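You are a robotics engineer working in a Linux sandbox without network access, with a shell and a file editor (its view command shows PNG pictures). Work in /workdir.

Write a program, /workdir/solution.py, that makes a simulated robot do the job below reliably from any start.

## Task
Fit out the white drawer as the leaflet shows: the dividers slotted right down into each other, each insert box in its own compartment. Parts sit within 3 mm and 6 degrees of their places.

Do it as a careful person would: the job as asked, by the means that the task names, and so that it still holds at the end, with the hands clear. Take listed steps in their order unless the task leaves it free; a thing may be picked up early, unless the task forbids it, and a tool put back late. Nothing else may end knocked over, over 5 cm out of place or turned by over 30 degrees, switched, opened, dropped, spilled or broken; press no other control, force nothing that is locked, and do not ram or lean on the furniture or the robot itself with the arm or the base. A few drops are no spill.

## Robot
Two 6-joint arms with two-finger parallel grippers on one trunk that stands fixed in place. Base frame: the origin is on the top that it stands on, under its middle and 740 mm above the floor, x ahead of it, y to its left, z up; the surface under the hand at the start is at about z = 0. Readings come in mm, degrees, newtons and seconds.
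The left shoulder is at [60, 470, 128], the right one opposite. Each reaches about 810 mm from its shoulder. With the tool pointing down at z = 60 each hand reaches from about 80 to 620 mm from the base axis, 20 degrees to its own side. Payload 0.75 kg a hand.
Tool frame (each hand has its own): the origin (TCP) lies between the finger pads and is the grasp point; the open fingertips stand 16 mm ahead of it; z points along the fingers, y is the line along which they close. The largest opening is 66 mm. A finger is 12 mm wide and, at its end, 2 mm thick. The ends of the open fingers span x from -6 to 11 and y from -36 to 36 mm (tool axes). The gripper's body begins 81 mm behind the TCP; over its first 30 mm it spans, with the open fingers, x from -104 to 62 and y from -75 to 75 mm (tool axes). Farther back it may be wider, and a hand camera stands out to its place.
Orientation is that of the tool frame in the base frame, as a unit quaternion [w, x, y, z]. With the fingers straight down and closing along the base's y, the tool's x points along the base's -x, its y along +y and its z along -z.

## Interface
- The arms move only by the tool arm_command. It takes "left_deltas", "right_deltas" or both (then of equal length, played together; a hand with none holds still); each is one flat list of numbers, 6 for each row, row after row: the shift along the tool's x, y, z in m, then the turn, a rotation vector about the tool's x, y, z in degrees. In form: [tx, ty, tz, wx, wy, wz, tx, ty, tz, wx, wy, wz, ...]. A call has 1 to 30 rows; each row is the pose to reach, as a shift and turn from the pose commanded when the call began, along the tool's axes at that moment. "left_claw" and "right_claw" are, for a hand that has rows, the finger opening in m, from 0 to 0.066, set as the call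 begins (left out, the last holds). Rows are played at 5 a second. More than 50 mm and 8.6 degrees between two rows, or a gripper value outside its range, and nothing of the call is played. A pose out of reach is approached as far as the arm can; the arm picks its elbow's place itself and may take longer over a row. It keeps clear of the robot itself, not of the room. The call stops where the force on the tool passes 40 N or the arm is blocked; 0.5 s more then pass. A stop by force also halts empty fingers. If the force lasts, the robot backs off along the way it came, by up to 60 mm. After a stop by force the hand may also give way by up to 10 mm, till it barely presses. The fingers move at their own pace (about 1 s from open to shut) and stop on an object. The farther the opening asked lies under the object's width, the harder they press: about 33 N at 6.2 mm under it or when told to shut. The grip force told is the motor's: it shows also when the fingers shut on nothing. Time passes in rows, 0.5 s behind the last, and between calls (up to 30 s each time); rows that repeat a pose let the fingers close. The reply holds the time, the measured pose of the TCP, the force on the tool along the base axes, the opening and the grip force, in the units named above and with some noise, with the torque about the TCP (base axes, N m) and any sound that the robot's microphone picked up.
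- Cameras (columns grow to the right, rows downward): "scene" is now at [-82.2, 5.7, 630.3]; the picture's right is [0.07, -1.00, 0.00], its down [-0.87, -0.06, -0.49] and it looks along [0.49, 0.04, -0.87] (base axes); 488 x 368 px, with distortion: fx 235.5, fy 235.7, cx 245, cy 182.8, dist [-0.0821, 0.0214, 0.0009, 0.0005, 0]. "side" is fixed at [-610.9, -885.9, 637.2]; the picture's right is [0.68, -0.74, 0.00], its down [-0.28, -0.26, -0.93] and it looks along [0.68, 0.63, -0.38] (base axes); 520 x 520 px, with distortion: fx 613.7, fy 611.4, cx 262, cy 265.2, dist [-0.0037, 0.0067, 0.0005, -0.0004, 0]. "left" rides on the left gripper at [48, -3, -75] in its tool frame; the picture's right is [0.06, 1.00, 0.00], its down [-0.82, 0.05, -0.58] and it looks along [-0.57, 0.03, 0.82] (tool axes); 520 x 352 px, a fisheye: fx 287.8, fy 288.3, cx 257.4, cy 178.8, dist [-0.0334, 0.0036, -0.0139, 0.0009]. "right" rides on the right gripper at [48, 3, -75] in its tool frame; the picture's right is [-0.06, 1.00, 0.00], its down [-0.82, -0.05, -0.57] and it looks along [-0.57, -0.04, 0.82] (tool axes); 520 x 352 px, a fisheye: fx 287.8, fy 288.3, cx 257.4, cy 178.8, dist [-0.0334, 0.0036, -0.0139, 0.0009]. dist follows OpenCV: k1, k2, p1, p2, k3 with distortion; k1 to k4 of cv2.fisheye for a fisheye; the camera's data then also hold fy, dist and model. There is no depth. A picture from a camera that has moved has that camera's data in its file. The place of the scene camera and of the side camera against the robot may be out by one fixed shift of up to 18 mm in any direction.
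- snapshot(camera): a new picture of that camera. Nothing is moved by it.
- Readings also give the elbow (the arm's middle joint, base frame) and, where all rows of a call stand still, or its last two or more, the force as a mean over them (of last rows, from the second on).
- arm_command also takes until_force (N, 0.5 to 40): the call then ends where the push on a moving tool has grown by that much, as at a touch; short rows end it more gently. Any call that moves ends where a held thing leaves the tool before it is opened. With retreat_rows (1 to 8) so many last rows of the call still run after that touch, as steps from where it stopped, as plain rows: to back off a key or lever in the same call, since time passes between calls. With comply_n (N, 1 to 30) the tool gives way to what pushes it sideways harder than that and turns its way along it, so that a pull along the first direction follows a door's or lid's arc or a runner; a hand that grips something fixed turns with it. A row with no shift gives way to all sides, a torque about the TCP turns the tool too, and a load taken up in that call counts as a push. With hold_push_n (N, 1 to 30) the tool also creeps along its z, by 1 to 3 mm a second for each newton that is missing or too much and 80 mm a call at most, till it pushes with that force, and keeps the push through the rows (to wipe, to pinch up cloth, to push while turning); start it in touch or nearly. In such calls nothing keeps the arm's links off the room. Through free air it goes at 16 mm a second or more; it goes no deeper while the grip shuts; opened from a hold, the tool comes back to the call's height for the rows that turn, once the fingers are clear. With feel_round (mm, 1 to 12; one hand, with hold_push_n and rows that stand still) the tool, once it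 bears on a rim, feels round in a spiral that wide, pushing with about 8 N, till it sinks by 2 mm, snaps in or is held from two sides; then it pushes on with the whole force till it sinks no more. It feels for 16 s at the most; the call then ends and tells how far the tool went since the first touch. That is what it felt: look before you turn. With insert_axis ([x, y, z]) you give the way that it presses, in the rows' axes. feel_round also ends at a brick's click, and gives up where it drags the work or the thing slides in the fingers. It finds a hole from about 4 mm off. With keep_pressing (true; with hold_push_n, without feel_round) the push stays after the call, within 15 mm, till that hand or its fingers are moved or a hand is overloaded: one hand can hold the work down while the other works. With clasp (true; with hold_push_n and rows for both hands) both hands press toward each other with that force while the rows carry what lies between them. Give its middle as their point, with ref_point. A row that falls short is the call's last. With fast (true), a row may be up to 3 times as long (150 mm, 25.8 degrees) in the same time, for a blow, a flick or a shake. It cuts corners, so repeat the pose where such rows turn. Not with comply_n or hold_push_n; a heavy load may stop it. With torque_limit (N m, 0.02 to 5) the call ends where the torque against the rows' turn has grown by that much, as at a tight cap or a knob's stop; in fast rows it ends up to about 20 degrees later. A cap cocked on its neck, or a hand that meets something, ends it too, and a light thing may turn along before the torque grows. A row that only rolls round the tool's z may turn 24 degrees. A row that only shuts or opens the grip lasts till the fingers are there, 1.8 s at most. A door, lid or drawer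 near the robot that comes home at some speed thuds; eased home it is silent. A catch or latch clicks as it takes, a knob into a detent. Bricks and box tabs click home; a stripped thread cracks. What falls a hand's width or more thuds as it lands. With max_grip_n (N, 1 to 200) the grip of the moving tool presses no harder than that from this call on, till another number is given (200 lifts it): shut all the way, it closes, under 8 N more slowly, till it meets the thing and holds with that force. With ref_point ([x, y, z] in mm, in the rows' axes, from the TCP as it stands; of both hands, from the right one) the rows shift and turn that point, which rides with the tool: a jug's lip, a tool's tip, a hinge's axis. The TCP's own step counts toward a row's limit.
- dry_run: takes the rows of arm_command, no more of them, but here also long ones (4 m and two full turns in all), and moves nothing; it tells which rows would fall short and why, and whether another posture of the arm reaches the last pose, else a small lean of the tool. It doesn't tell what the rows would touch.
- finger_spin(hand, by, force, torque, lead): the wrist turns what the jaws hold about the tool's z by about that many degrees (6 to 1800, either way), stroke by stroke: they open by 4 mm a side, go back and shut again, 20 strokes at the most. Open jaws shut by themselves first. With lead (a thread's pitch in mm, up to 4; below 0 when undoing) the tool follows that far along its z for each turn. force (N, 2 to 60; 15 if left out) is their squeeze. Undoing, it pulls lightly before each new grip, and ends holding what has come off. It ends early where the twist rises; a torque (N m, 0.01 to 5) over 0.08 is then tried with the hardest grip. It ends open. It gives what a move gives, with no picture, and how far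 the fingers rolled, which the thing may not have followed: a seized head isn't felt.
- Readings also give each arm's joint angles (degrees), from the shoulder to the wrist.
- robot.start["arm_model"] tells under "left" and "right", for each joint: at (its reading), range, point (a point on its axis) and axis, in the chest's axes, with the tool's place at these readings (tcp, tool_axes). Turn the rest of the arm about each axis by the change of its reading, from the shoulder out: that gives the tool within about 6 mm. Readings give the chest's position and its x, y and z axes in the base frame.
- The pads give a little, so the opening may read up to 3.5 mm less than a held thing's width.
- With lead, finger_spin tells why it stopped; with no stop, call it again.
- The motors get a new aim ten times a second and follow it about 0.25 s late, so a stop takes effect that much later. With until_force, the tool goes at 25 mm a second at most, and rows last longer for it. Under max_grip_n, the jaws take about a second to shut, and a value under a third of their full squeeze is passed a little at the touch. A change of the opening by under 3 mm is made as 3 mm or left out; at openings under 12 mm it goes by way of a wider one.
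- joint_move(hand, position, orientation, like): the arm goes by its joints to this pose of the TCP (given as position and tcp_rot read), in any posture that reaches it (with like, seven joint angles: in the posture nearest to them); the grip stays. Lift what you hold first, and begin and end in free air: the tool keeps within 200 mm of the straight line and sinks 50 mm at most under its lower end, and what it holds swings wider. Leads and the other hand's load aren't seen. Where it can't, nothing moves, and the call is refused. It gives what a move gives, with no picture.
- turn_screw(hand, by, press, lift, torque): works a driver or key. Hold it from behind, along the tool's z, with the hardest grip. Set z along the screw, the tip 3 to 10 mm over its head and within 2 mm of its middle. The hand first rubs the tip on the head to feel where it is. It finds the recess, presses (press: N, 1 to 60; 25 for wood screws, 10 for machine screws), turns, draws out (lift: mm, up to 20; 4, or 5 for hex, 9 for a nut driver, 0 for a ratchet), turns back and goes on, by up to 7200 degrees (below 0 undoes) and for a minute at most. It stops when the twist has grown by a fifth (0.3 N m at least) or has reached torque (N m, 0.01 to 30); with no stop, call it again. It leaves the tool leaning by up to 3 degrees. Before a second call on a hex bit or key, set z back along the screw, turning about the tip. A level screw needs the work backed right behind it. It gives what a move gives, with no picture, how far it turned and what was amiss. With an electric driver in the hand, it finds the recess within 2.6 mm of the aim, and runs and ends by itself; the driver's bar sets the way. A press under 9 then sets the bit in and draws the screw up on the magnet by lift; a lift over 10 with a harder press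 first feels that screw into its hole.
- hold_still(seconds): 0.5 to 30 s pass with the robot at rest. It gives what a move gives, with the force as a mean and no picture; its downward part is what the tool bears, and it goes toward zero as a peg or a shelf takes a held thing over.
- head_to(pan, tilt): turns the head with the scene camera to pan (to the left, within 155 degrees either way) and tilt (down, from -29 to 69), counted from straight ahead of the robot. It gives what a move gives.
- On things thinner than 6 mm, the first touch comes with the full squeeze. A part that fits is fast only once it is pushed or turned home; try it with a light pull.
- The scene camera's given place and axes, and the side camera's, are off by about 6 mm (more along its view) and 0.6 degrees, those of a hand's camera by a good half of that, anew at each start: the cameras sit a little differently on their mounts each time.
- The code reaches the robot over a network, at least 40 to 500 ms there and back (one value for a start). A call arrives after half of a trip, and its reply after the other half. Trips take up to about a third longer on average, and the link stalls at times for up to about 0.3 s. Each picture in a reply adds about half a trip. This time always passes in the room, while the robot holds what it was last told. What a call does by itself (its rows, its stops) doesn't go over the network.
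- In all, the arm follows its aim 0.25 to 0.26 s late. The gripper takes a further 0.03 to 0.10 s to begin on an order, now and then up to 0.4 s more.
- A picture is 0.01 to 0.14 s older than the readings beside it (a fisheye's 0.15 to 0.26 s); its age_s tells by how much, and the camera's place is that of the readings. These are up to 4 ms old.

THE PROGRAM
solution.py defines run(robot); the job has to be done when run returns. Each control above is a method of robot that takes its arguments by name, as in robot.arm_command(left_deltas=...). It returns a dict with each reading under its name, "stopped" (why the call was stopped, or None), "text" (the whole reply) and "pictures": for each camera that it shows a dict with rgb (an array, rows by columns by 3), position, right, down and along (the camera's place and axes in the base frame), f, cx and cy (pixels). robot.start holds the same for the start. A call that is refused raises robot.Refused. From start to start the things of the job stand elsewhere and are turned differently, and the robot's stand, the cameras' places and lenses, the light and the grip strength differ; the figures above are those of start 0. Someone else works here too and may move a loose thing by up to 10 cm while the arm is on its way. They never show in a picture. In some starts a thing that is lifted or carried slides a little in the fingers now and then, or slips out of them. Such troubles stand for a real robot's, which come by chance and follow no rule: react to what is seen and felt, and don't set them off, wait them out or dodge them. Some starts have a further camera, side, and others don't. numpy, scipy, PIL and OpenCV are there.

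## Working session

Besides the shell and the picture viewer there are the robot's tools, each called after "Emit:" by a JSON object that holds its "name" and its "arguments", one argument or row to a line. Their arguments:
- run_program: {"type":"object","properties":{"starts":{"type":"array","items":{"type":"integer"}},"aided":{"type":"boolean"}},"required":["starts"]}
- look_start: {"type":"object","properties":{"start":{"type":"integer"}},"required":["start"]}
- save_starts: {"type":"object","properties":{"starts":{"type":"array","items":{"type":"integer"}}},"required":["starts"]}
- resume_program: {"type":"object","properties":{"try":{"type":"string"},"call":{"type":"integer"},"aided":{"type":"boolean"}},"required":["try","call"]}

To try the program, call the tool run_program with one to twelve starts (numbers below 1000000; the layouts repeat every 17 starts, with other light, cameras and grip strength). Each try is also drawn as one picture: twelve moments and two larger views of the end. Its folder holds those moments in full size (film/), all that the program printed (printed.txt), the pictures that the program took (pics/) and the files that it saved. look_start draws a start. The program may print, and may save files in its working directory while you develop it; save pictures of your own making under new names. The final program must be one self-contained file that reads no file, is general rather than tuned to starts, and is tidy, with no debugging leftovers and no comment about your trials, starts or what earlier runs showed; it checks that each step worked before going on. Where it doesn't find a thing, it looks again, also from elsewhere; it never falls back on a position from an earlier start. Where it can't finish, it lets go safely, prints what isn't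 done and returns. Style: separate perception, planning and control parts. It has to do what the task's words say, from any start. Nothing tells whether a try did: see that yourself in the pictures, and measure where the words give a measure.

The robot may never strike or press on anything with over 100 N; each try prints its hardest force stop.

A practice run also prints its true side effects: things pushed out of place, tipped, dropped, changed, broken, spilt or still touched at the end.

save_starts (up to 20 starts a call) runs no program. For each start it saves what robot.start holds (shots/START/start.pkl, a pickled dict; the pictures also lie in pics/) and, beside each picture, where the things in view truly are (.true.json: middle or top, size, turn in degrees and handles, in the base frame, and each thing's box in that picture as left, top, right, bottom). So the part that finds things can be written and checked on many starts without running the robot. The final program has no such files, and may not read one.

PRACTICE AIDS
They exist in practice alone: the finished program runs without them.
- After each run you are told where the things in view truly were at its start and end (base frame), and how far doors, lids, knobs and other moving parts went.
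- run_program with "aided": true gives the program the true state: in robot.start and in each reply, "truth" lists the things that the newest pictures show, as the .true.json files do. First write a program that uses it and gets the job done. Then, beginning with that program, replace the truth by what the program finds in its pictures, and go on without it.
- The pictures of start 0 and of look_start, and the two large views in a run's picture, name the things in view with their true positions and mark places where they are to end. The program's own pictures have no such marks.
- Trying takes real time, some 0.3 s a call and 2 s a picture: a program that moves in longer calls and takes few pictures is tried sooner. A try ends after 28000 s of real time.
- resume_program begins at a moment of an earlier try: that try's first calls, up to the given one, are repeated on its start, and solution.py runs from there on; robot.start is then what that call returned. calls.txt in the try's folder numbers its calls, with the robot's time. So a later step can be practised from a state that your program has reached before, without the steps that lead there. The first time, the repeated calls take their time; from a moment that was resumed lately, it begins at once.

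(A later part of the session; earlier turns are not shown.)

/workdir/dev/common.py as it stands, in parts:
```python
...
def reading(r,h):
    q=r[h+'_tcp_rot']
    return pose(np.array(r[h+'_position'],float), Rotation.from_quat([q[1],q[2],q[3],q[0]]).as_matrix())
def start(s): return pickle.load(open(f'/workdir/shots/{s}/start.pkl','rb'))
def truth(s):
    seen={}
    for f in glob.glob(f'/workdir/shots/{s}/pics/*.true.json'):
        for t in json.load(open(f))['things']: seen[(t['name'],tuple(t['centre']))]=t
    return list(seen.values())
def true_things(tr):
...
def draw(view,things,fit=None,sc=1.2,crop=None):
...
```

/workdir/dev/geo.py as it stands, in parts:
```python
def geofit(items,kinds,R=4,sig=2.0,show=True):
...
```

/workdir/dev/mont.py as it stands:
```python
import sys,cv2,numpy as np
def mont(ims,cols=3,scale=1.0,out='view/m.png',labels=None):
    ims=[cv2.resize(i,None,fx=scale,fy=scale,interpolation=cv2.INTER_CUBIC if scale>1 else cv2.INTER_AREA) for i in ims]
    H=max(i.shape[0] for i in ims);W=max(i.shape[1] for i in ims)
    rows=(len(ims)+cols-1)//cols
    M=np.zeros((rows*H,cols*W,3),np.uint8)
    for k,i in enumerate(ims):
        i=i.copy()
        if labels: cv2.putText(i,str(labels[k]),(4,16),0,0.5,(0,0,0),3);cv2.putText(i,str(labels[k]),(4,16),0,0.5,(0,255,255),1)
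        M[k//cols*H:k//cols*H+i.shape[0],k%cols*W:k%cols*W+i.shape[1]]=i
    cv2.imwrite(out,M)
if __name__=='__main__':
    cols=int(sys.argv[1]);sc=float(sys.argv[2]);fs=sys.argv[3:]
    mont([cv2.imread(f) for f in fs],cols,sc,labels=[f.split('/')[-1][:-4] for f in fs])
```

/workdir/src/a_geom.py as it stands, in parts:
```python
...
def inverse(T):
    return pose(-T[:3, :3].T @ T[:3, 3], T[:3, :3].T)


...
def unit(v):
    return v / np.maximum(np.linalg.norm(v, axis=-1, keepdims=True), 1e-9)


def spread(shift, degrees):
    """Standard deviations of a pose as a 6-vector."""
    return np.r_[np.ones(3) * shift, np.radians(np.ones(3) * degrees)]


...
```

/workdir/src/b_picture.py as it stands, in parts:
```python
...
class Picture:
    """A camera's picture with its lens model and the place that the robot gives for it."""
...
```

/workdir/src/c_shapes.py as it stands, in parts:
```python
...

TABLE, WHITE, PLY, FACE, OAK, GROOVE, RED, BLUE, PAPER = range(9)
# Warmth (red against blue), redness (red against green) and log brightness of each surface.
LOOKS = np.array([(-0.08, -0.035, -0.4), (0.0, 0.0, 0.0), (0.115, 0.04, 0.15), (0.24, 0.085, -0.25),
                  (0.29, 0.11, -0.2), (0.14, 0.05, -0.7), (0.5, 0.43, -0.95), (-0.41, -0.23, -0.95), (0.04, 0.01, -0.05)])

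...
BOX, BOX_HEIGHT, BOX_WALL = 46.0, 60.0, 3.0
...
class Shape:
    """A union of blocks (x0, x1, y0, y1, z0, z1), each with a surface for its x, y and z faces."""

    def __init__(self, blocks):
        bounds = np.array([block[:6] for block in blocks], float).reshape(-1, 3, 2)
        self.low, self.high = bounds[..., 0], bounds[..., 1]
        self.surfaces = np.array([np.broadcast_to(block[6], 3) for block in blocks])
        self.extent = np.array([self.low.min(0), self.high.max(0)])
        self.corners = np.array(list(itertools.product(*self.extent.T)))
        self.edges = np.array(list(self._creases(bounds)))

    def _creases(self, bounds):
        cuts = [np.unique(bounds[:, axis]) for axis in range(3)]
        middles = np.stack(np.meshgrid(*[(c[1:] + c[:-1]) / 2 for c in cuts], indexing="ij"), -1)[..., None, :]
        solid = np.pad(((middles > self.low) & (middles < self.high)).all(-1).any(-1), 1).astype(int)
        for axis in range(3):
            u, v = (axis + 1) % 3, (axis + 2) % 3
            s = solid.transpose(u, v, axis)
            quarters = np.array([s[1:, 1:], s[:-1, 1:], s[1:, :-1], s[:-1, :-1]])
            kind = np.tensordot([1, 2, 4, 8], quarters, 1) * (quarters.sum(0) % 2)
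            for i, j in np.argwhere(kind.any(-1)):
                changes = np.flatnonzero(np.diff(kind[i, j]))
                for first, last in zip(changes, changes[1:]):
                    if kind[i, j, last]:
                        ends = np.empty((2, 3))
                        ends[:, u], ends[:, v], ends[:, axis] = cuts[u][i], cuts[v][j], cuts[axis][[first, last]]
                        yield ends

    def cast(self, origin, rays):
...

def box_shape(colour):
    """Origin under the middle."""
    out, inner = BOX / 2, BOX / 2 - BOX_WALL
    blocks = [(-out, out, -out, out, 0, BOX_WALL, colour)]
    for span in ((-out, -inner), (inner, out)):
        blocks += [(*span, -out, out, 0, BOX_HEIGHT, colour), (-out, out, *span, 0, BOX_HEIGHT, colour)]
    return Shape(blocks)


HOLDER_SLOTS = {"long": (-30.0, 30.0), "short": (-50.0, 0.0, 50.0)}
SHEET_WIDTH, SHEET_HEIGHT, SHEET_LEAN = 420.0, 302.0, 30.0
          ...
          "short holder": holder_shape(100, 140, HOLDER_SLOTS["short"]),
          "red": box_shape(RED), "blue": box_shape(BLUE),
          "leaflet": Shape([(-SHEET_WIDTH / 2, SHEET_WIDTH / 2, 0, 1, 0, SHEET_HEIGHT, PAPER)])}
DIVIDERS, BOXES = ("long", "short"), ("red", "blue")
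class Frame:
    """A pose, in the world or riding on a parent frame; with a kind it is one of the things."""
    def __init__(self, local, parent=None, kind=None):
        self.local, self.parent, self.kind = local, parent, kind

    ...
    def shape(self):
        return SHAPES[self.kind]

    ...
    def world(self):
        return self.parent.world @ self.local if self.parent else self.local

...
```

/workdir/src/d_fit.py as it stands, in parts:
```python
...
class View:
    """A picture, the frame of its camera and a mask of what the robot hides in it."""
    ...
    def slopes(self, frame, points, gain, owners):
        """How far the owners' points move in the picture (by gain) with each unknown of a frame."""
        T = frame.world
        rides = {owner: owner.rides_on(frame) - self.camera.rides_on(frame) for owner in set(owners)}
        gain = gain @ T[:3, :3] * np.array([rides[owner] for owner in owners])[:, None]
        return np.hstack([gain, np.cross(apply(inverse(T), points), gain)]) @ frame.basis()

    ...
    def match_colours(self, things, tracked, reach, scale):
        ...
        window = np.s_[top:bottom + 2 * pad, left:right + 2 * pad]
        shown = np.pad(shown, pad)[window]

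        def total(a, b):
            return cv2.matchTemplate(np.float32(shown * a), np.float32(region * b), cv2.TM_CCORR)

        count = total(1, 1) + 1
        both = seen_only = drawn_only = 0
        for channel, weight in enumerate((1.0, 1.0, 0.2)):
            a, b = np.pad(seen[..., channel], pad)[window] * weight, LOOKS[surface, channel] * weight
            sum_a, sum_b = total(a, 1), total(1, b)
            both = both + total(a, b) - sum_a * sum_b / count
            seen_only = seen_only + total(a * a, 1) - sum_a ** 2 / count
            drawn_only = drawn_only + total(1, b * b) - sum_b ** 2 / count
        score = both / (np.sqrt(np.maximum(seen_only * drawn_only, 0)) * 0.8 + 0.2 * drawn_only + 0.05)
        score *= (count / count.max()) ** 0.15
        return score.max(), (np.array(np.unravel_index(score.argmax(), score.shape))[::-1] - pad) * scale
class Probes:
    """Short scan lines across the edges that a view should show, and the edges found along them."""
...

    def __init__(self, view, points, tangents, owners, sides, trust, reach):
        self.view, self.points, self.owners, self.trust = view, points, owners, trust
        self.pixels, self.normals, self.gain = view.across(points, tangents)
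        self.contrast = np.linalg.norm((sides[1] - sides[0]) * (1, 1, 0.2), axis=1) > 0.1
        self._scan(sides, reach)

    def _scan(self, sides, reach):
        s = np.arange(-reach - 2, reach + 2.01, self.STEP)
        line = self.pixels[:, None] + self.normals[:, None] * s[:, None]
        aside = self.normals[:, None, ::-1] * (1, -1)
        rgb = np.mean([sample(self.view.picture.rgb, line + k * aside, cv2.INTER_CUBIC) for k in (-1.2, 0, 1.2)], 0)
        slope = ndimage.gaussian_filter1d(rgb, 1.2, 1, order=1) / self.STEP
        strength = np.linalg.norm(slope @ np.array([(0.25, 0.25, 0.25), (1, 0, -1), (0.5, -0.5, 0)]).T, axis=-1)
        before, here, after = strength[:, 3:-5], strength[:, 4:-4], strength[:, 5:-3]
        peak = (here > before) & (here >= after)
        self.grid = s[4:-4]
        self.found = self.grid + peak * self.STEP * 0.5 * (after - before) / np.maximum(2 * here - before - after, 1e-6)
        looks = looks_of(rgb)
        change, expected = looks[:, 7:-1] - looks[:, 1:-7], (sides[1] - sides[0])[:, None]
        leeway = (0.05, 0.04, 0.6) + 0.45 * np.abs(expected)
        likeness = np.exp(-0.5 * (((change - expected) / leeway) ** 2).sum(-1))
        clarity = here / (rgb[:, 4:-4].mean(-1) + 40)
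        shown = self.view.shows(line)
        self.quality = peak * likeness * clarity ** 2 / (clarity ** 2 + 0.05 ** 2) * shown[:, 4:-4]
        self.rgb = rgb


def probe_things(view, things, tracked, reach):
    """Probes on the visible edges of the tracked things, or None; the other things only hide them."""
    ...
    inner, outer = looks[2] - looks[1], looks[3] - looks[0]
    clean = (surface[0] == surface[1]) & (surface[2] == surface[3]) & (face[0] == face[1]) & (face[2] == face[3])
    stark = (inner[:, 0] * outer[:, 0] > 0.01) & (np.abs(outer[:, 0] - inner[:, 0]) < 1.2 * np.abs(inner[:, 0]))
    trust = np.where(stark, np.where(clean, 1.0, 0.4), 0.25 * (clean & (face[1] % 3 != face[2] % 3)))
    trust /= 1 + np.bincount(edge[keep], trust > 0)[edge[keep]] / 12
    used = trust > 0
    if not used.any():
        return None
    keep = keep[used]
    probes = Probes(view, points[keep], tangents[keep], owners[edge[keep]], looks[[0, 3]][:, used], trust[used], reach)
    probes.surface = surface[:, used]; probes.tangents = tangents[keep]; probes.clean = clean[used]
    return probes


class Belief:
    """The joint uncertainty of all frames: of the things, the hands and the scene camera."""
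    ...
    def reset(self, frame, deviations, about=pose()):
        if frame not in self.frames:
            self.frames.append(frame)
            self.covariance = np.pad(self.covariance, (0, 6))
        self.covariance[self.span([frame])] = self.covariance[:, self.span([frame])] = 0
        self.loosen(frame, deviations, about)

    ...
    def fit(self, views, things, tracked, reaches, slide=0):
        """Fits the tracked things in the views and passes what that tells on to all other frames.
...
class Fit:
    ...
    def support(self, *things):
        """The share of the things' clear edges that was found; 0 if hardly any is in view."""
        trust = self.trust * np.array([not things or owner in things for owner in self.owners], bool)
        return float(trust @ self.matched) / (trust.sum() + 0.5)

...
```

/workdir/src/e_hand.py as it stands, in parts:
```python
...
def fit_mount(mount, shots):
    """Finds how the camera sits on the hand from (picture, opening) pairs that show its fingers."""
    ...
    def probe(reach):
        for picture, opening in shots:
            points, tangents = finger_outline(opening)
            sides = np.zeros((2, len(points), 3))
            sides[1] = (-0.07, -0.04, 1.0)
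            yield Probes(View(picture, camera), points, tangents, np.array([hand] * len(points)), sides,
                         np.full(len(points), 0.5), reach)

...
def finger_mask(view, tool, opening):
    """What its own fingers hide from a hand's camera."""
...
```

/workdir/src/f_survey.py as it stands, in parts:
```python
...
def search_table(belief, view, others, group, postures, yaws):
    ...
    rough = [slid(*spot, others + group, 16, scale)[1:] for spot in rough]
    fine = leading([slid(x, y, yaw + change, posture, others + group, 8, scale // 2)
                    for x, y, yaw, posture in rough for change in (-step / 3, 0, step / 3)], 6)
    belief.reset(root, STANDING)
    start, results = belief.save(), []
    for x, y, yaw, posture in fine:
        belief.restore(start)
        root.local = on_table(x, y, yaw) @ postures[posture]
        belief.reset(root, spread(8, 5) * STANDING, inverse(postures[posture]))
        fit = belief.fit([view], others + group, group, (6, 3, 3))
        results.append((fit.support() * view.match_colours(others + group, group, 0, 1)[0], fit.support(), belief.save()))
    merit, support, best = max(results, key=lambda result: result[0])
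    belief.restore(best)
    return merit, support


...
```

View /workdir/view/m.png

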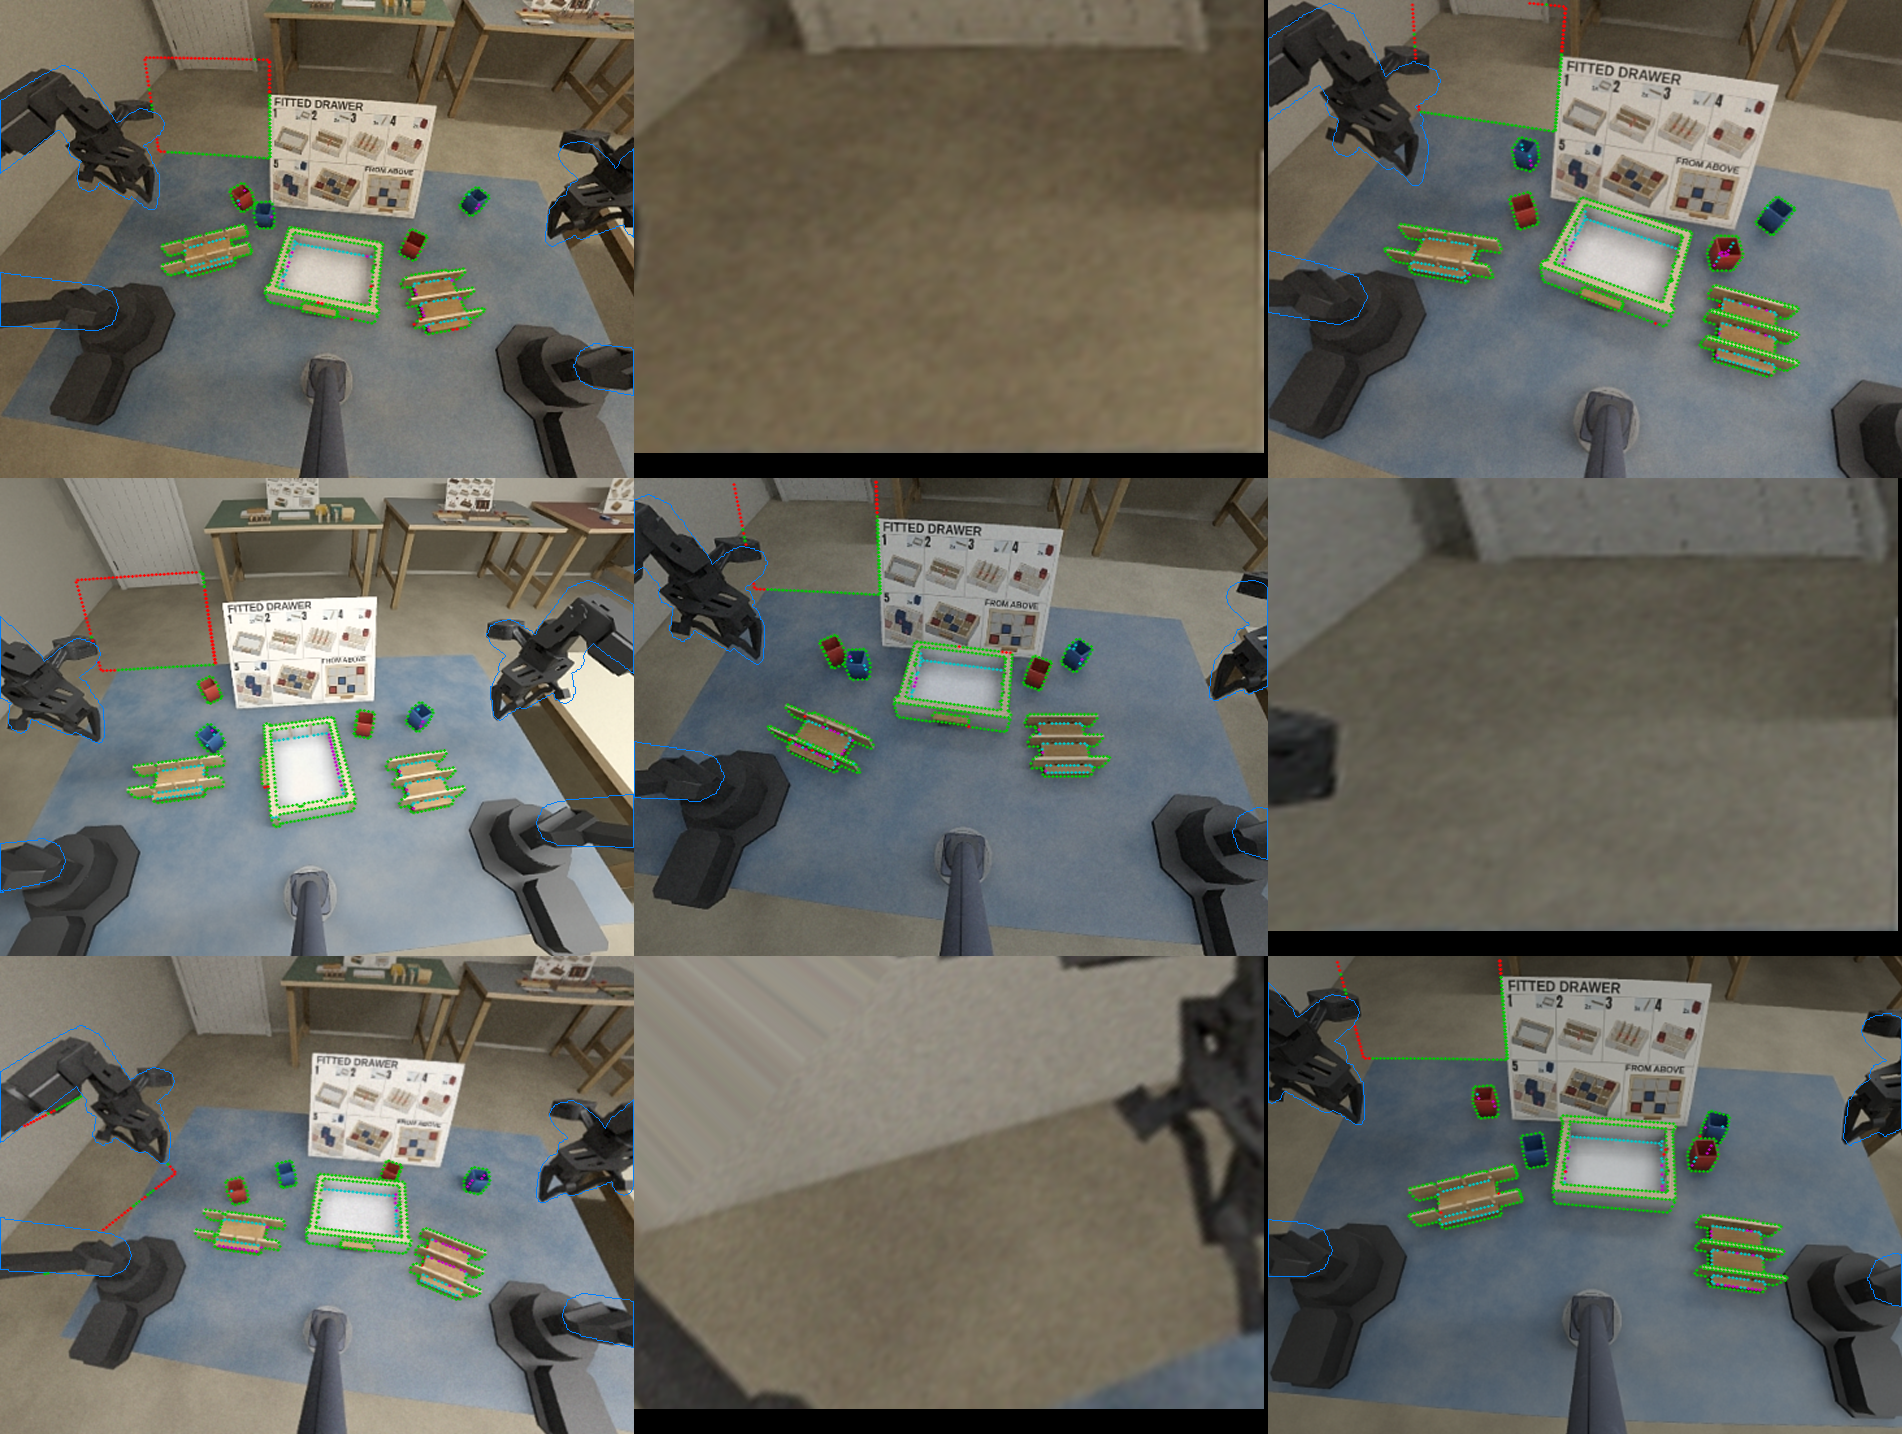

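```bash
cd /workdir && python - <<'EOF'
p='src/d_fit.py'; s=open(p).read()
s=s.replace("for channel, weight in enumerate((1.0, 1.0, 0.2)):",'for channel, weight in enumerate((0.0, 0.0, 1.0) if tracked[0].kind == "leaflet" else (1.0, 1.0, 0.2)):')
s=s.replace('''    def __init__(self, view, points, tangents, owners, sides, trust, reach):''','''    def __init__(self, view, points, tangents, owners, expected, leeway, trust, reach):''')
s=s.replace('''np.linalg.norm((sides[1] - sides[0]) * (1, 1, 0.2), axis=1) > 0.1
        self._scan(sides, reach)''','''np.linalg.norm(expected * (1, 1, 0.2), axis=1) > 0.1
        self._scan(expected, leeway, reach)''')
s=s.replace("def _scan(self, sides, reach):","def _scan(self, expected, leeway, reach):")
s=s.replace('''        change, expected = looks[:, 7:-1] - looks[:, 1:-7], (sides[1] - sides[0])[:, None]
        leeway = (0.05, 0.04, 0.6) + 0.45 * np.abs(expected)
        likeness = np.exp(-0.5 * (((change - expected) / leeway) ** 2).sum(-1))
''','''        change = looks[:, 7:-1] - looks[:, 1:-7]
        likeness = np.exp(-0.5 * (((change - expected[:, None]) / leeway[:, None]) ** 2).sum(-1))
''')
s=s.replace('''    keep = keep[used]
    probes = Probes(view, points[keep], tangents[keep], owners[edge[keep]], looks[[0, 3]][:, used], trust[used], reach)
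''','''    leeway = np.where((surface == PAPER).any(0)[:, None], (0.2, 0.1, 0.25), (0.05, 0.04, 0.6)) + 0.45 * np.abs(outer)
    keep = keep[used]
    probes = Probes(view, points[keep], tangents[keep], owners[edge[keep]], outer[used], leeway[used], trust[used], reach)
''')
open(p,'w').write(s)
p='src/c_shapes.py'; s=open(p).read()
s=s.replace("(0.04, 0.01, -0.05)","(0.03, 0.01, 0.15)")
open(p,'w').write(s)
p='src/e_hand.py'; s=open(p).read()
s=s.replace('''            sides = np.zeros((2, len(points), 3))
            sides[1] = (-0.07, -0.04, 1.0)
            yield Probes(View(picture, camera), points, tangents, np.array([hand] * len(points)), sides,
                         np.full(len(points), 0.5), reach)''','''            each = np.ones((len(points), 1))
            yield Probes(View(picture, camera), points, tangents, np.array([hand] * len(points)),
                         each * (-0.07, -0.04, 1.0), each * (0.08, 0.06, 1.05), each[:, 0] * 0.5, reach)''')
open(p,'w').write(s)
p='src/f_survey.py'; s=open(p).read()
s=s.replace("spread(8, 5)","spread(8, step / 3)")
open(p,'w').write(s)
EOF
python dev/s3.py
```

```text
17 dr 0.80/0.98 11 1 (4.2s) | le 0.51/0.99 (1.5s) | lo 0.90/0.99 11 0 (1.2s) | sh 0.84/0.96 11 0 (1.2s) | re 0.85/0.96 12 -8 (0.6s) | re 0.85/0.96 13 -0 (0.6s) | bl 0.81/0.95 13 9 (0.8s) | bl 0.82/0.96 14 7 (0.9s)
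20 dr 0.79/0.99 11 0 (3.7s) | le 0.41/0.99 (1.8s) | lo 0.92/0.99 13 0 (1.6s) | sh 0.88/0.98 10 -0 (1.8s) | re 0.85/0.97 12 -1 (0.7s) | re 0.83/0.97 11 -1 (0.7s) | bl 0.79/0.95 10 11 (0.7s) | bl 0.79/0.95 12 4 (0.8s)
25 dr 0.80/0.98 6 -0 (3.0s) | le 0.59/0.99 (1.5s) | lo 0.89/0.99 3 -1 (1.5s) | sh 0.85/0.99 7 -1 (1.2s) | re 0.84/0.96 2 -5 (0.6s) | re 0.84/0.97 5 -3 (0.6s) | bl 0.81/0.96 1 -6 (0.6s) | bl 0.78/0.94 7 5 (0.6s)
28 dr 0.73/0.98 4 -0 (2.9s) | le 0.38/0.96 (1.5s) | lo 0.87/0.96 3 -1 (1.2s) | sh 0.86/0.99 1 -0 (1.3s) | re 0.85/0.97 2 1 (0.5s) | re 0.83/0.96 1 0 (0.5s) | bl 0.81/0.96 2 6 (0.5s) | bl 0.68/0.87 2 8 (0.6s)
30 dr 0.65/0.97 12 -0 (2.5s) | le 0.63/0.96 (1.2s) | lo 0.87/0.99 7 -0 (0.9s) | sh 0.83/0.97 10 -0 (1.0s) | re 0.84/0.96 6 3 (0.5s) | re 0.81/0.93 6 3 (0.5s) | bl 0.81/0.97 6 -3 (0.5s) | bl 0.77/0.96 12 -12 (0.5s)
32 dr 0.70/0.98 8 0 (2.9s) | le 0.39/0.99 (1.4s) | lo 0.92/0.99 5 1 (1.3s) | sh 0.89/0.99 10 1 (1.4s) | re 0.85/0.97 2 7 (0.5s) | re 0.84/0.97 10 -4 (0.6s) | bl 0.79/0.95 3 4 (0.6s) | bl 0.78/0.92 4 -8 (0.6s)
```

View /workdir/view/m.png

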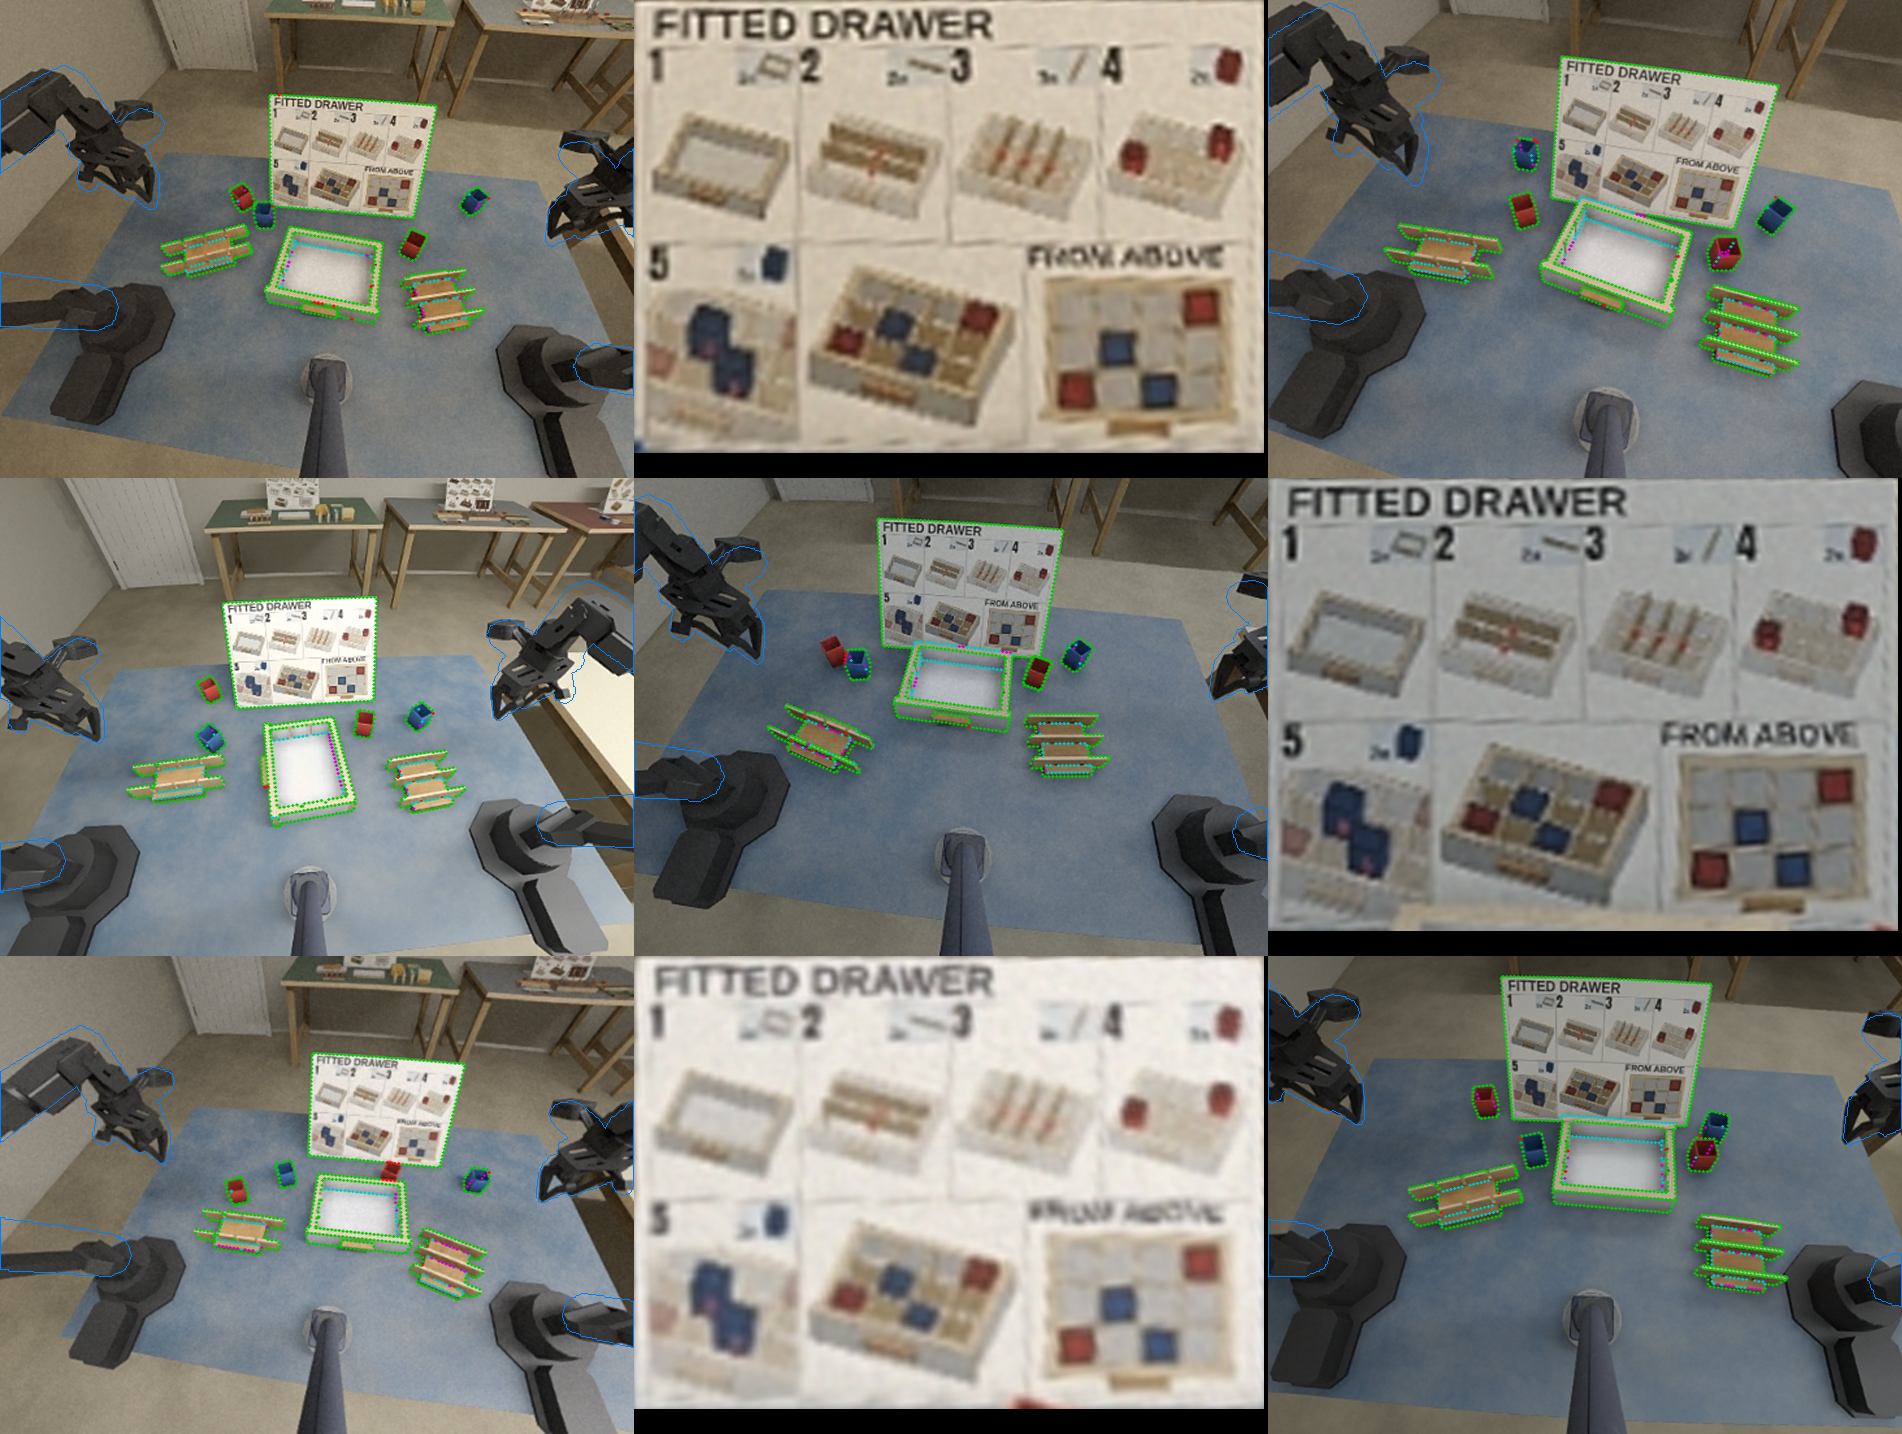

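```bash
cd /workdir && cat dev/geo.py; cat > dev/s4.py <<'EOF'
exec(open('/workdir/dev/common.py').read())
log=pickle.load(open('runs/002_start0/log.pkl','rb'))
sn=[(i,e) for i,e in enumerate(log) if e[0]=='snap' and e[1] in HANDS]
print([(i,e[1]) for i,e in sn])
ims=[cv2.resize(e[2]['pictures'][e[1]]['rgb'][...,::-1],None,fx=3,fy=3,interpolation=cv2.INTER_CUBIC) for i,e in sn]
mont([ims[14][150:750,550:1200],ims[15][0:600,200:850],ims[9][100:700,0:650]],3)
EOF
python dev/s4.py
```

```text
def geofit(items,kinds,R=4,sig=2.0,show=True):
    # items: (view, things, tracked, free frames list); solves offsets of the grid planes of the shapes
    keys={}
    def key(kind,a,c):
        sym=(a==0) or (a==1 and kind!='drawer')
        if kind in('red','blue'): kind='box'; a=0 if a<2 else 2
        k=(kind,a,round(abs(c) if sym else c,2));return keys.setdefault(k,len(keys)),(np.sign(c) if sym else 1)
    rows=[];nf=0
    for v,things,tr,fr in items:
        p=probe_things(v,things,tr,R,3)
        if p is None: continue
        G=np.zeros((len(p.points),80))
        for i,o in enumerate(p.owners):
            if o.kind not in kinds: continue
            T=o.world;loc=apply(inverse(T),p.points[i]);t=p.tangents[i]@T[:3,:3];g=p.gain[i]@T[:3,:3]
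            for a in range(3):
                if abs(t[a])<.5:
                    k,s=key(o.kind,a,loc[a]);G[i,k]+=s*g[a]
        rows.append((p,G,np.hstack([p.slopes(f) for f in fr]),nf));nf+=6*len(fr)
    n=len(keys);N=sum(len(r[1]) for r in rows);J=np.zeros((N,n+nf));o=0
    for p,G,S,k in rows: J[o:o+len(G),:n]=G[:,:n];J[o:o+len(G),n+k:n+k+S.shape[1]]=S;o+=len(G)
    q,f,tr=[np.concatenate([getattr(r[0],a) for r in rows]) for a in('quality','found','trust')]
    fixed=lambda k:(k[0]=='drawer' and ((k[1]==2 and k[2] in(0,62)) or (k[1]==0 and k[2]==126)))
    K=np.diag(1/np.r_[[.05 if fixed(k) else sig for k in keys],np.tile(spread(5,2),nf//6)]**2);x=np.zeros(n+nf)
    for w in np.geomspace(R/1.5,.6,25):
        pull=q*np.exp(-.5*((f-(J@x)[:,None])/w)**2);m=pull.max(1);pull=pull**2
        aim=(pull*f).sum(1)/np.maximum(pull.sum(1),1e-30);W=tr*m/(m+.12)/.35**2
        H=J.T*W@J+K;x=np.linalg.solve(H,J.T@(W*aim))
    sd=np.sqrt(np.diag(np.linalg.inv(H)))
    print('rms',np.sqrt((W*(aim-J@x)**2).sum()/W.sum()))
    last=None
    for k in sorted(keys):
        if k[:2]!=last: print('\n',k[:2],end=' ');last=k[:2]
        print(f'{k[2]}->{k[2]+x[keys[k]]:.2f}({sd[keys[k]]:.2f})',end='  ')
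    print()
[(3, 'left'), (4, 'right'), (6, 'left'), (7, 'right'), (9, 'left'), (10, 'right'), (12, 'left'), (13, 'right'), (16, 'left'), (17, 'right'), (19, 'left'), (20, 'right'), (22, 'left'), (23, 'right'), (25, 'left'), (27, 'right')]
```

View /workdir/view/m.png

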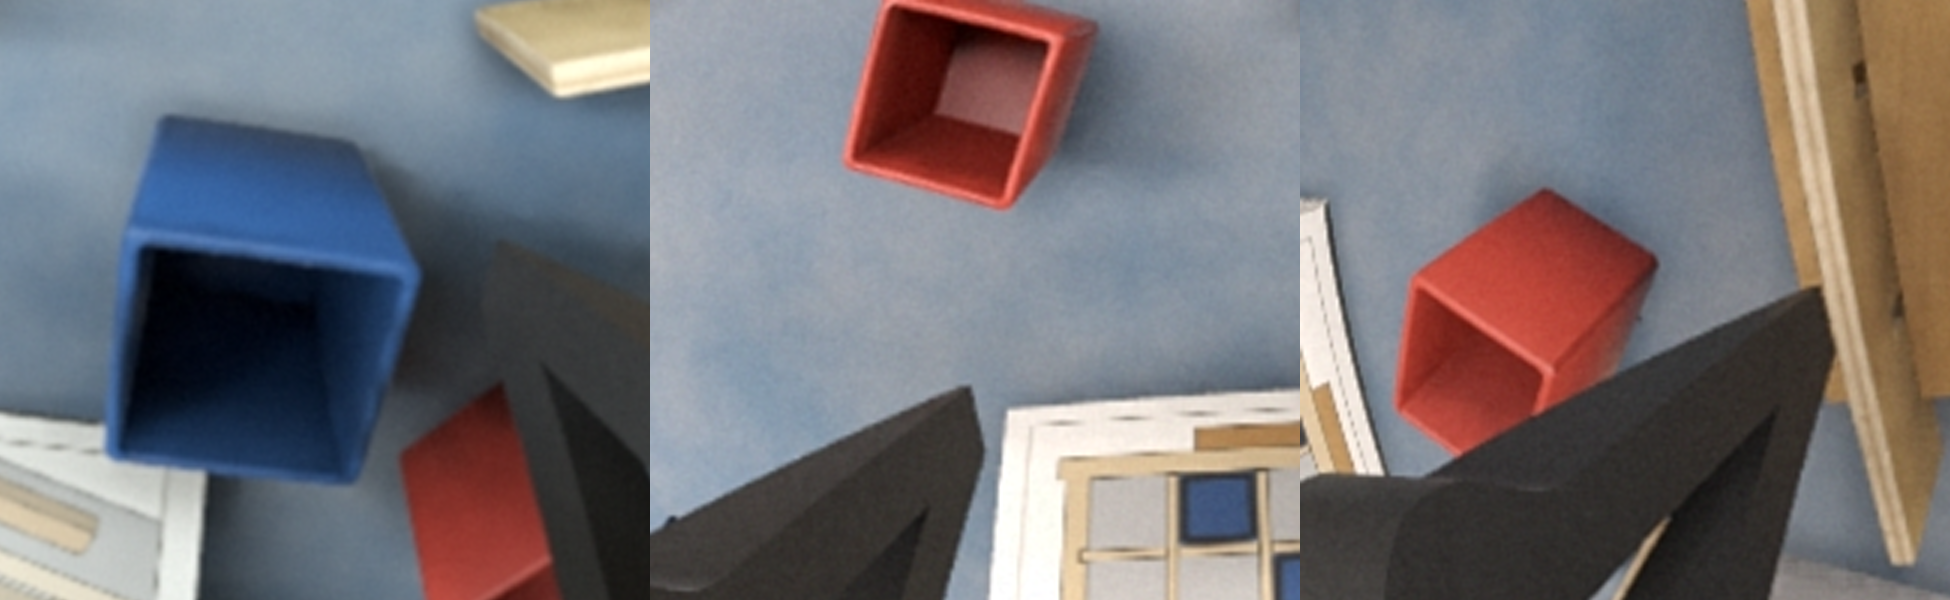

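```bash
cd /workdir && python - <<'EOF'
p='src/c_shapes.py'; s=open(p).read()
s=s.replace("TABLE, WHITE, PLY, FACE, OAK, GROOVE, RED, BLUE, PAPER = range(9)","TABLE, WHITE, PLY, FACE, OAK, GROOVE, RED, BLUE, PAPER, DARK_RED, DARK_BLUE = range(11)")
s=s.replace("(0.03, 0.01, 0.15)])","(0.03, 0.01, 0.15),\n                  (0.5, 0.43, -1.8), (-0.41, -0.23, -1.8)])")
s=s.replace('''each with a surface for its x, y and z faces."""

    def __init__(self, blocks):
''','''each with a surface for its x, y and z faces."""

    def __init__(self, blocks, rounding=0.0):
''')
s=s.replace('''        self.edges = np.array(list(self._creases(bounds)))

    def _creases(self, bounds):
''','''        self.edges, self.bulges = map(np.array, zip(*self._creases(bounds)))
        self.rounding = rounding

    def _creases(self, bounds):
        """Each edge's ends and, where it is convex, the sum of its faces' normals."""
''')
s=s.replace('''                        yield ends
''','''                        bulge = np.zeros(3)
                        bulge[[u, v]] = {1: (-1, -1), 2: (1, -1), 4: (-1, 1), 8: (1, 1)}.get(kind[i, j, last], 0)
                        yield ends, bulge
''')
a=s.index("def box_shape"); b=s.index("HOLDER_SLOTS =")
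s=s[:a]+'''def box_shape(colour, inside):
    """Origin under the middle."""
    out, core, inner = BOX / 2 - np.array([0, 0.5, 1]) * BOX_WALL
    blocks = [(-out, out, -out, out, 0, 1, colour), (-inner, inner, -inner, inner, 1, BOX_WALL, inside)]
    for far, near, surfaces in ((out, core, colour), (core, inner, (inside, inside, colour))):
        for span in ((-far, -near), (near, far)):
            blocks += [(*span, -far, far, 1, BOX_HEIGHT, surfaces), (-far, far, *span, 1, BOX_HEIGHT, surfaces)]
    return Shape(blocks, 1.2)


'''+s[b:]
s=s.replace('box_shape(RED), "blue": box_shape(BLUE)','box_shape(RED, DARK_RED), "blue": box_shape(BLUE, DARK_BLUE)')
open(p,'w').write(s)

p='src/d_fit.py'; s=open(p).read()
s=s.replace('''    probes = Probes(view, points[keep], tangents[keep], owners[edge[keep]], outer[used], leeway[used], trust[used], reach)
''','''    bulges = np.concatenate([thing.shape.bulges @ thing.world[:3, :3].T for thing in tracked])[edge[keep]]
    outward = unit(np.cross(tangents[keep], points[keep] - view.camera.world[:3, 3]))
    jut = (outward * bulges).sum(1)
    worn = (jut - np.clip(jut, -1, 1)) * [owner.shape.rounding for owner in owners[edge[keep]]]
    probes = Probes(view, points[keep] - outward * worn[:, None], tangents[keep], owners[edge[keep]],
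                    outer[used], leeway[used], trust[used], reach)
    probes.sharp = points[keep]; probes.worn = -outward * (jut - np.clip(jut, -1, 1))[:, None]
''')
open(p,'w').write(s)
p='dev/geo.py'; s=open(p).read()
s=s.replace("probe_things(v,things,tr,R,3)","probe_things(v,things,tr,R)").replace("p.slopes(f)","v.slopes(f,p.points,p.gain,p.owners)").replace("p.points[i]);t=","p.sharp[i]);t=")
s=s.replace("            for a in range(3):\n","            G[i,keys.setdefault(('box' if o.kind in BOXES else o.kind,9,o.shape.rounding),len(keys))]+=p.gain[i]@p.worn[i]\n            for a in range(3):\n")
s=s.replace("fixed=lambda k:(","fixed=lambda k:k in (('box',0,23),('box',2,0),('box',2,60)) or (")
open(p,'w').write(s)
EOF
cat > dev/s5.py <<'EOF'
exec(open('/workdir/dev/common.py').read()); exec(open('/workdir/dev/geo.py').read())
log=pickle.load(open('runs/002_start0/log.pkl','rb'))
st=start(0); print(np.array(st['arm_model']['left']['range']).T)
M0,g,m=pickle.load(open('dev/mounts.pkl','rb')) if 0 else (0,0,0)
mounts={}
for h in HANDS:
    P=Picture(st['pictures'][h]); mounts[h]=fit_mount(inverse(reading(st,h))@P.given,[(P,66)])[0]
items=[];ims=[];items2=[]
for e in log:
    if e[0]=='go': last=e[2]
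    if e[0]=='snap' and e[1] in HANDS:
        h=e[1];P=Picture(e[2]['pictures'][h]);things=true_things(truth(0))
        hand=Frame(reading(last,h));cam=Frame(mounts[h],hand);v=View(P,cam);v.hidden=finger_mask(v,hand.world,66)
        B=Belief();B.reset(hand,spread(8,3))
        for t in things:
            if not t.parent: B.reset(t,spread(.7,1)*STANDING)
        t0=time.time();f=B.fit([v],things,things,(14,10,4,3),44)
        print(h,round(time.time()-t0,2),round(f.support(),2),[round(f.support(t),2) for t in things if t.kind in BOXES])
        ims.append(draw(v,things,f,.9))
        items.append((v,things,things,[hand]+[t for t in things if not t.parent and t.kind!='drawer']))
geofit(items,BOXES,R=3)
geofit(items,DIVIDERS,R=3)
geofit(items,('drawer',),R=3)
mont([ims[i] for i in (6,8,9,10,14,15)],3,1.3)
EOF
python dev/s5.py
```

```text
[[-175. -104.    0.    2. -175. -105. -175.]
 [ 175.   70.    0.  178.  175.  126.  175.]]
left 0.16 0.99 [np.float64(0.95), np.float64(0.0), np.float64(0.0), np.float64(0.0)]
right 0.22 0.94 [np.float64(0.0), np.float64(0.0), np.float64(0.0), np.float64(0.0)]
left 0.16 0.92 [np.float64(0.94), np.float64(0.0), np.float64(0.0), np.float64(0.0)]
right 0.2 0.94 [np.float64(0.0), np.float64(0.0), np.float64(0.0), np.float64(0.0)]
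left 0.19 0.88 [np.float64(0.0), np.float64(0.0), np.float64(0.0), np.float64(0.52)]
right 0.21 0.93 [np.float64(0.89), np.float64(0.0), np.float64(0.0), np.float64(0.95)]
left 0.18 0.85 [np.float64(0.0), np.float64(0.0), np.float64(0.0), np.float64(0.58)]
right 0.18 0.91 [np.float64(0.0), np.float64(0.0), np.float64(0.0), np.float64(0.95)]
left 0.21 0.89 [np.float64(0.0), np.float64(0.67), np.float64(0.93), np.float64(0.84)]
right 0.22 0.94 [np.float64(0.0), np.float64(0.7), np.float64(0.0), np.float64(0.0)]
left 0.2 0.9 [np.float64(0.0), np.float64(0.95), np.float64(0.0), np.float64(0.0)]
right 0.16 0.93 [np.float64(0.0), np.float64(0.8), np.float64(0.93), np.float64(0.0)]
left 0.17 0.88 [np.float64(0.0), np.float64(0.68), np.float64(0.0), np.float64(0.89)]
right 0.16 0.89 [np.float64(0.0), np.float64(0.47), np.float64(0.87), np.float64(0.0)]
left 0.15 0.82 [np.float64(0.87), np.float64(0.0), np.float64(0.0), np.float64(0.75)]
right 0.09 0.73 [np.float64(0.0), np.float64(0.82), np.float64(0.0), np.float64(0.9)]
rms 0.34295952733401114

 ('box', 0) 20.0->19.62(0.18)  23.0->22.87(0.05)  
 ('box', 2) -0.0->-0.07(0.05)  3.0->4.57(0.86)  60.0->60.07(0.05)  
 ('box', 9) 1.2->4.23(0.35)  
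rms 0.3139249852535314

 ('long', 0) 3.5->3.58(0.05)  50.5->50.43(0.05)  57.5->57.94(0.06)  109.0->108.92(0.11)  
 ('long', 1) 3.0->2.80(0.02)  
 ('long', 2) 0.0->0.67(0.12)  22.5->21.44(0.09)  45.0->44.74(0.07)  
 ('long', 9) 0.0->-0.31(0.10)  
 ('short', 0) 23.5->23.31(0.16)  30.5->30.89(0.13)  77.0->76.70(0.08)  
 ('short', 1) 3.0->2.75(0.03)  
 ('short', 2) 0.0->1.00(0.15)  22.5->20.93(0.26)  45.0->44.38(0.10)  
 ('short', 9) 0.0->-1.06(0.16)  
rms 0.32946335561348705

 ('drawer', 0) 40.0->39.45(0.09)  105.0->105.73(0.11)  110.0->110.68(0.16)  120.0->120.21(0.11)  126.0->126.00(0.05)  
 ('drawer', 1) -109.0->-109.16(0.53)  -93.0->-93.47(0.52)  -78.0->-78.73(0.51)  -30.5->-30.92(0.51)  -23.5->-24.01(0.51)  23.5->23.25(0.51)  30.5->30.14(0.51)  78.0->78.11(0.52)  93.0->92.97(0.52)  
 ('drawer', 2) 0.0->0.01(0.05)  8.0->8.41(0.16)  33.0->35.43(0.85)  43.0->42.58(0.22)  58.0->57.56(0.11)  62.0->61.99(0.05)  
 ('drawer', 9) 0.0->-1.13(0.16)  
```

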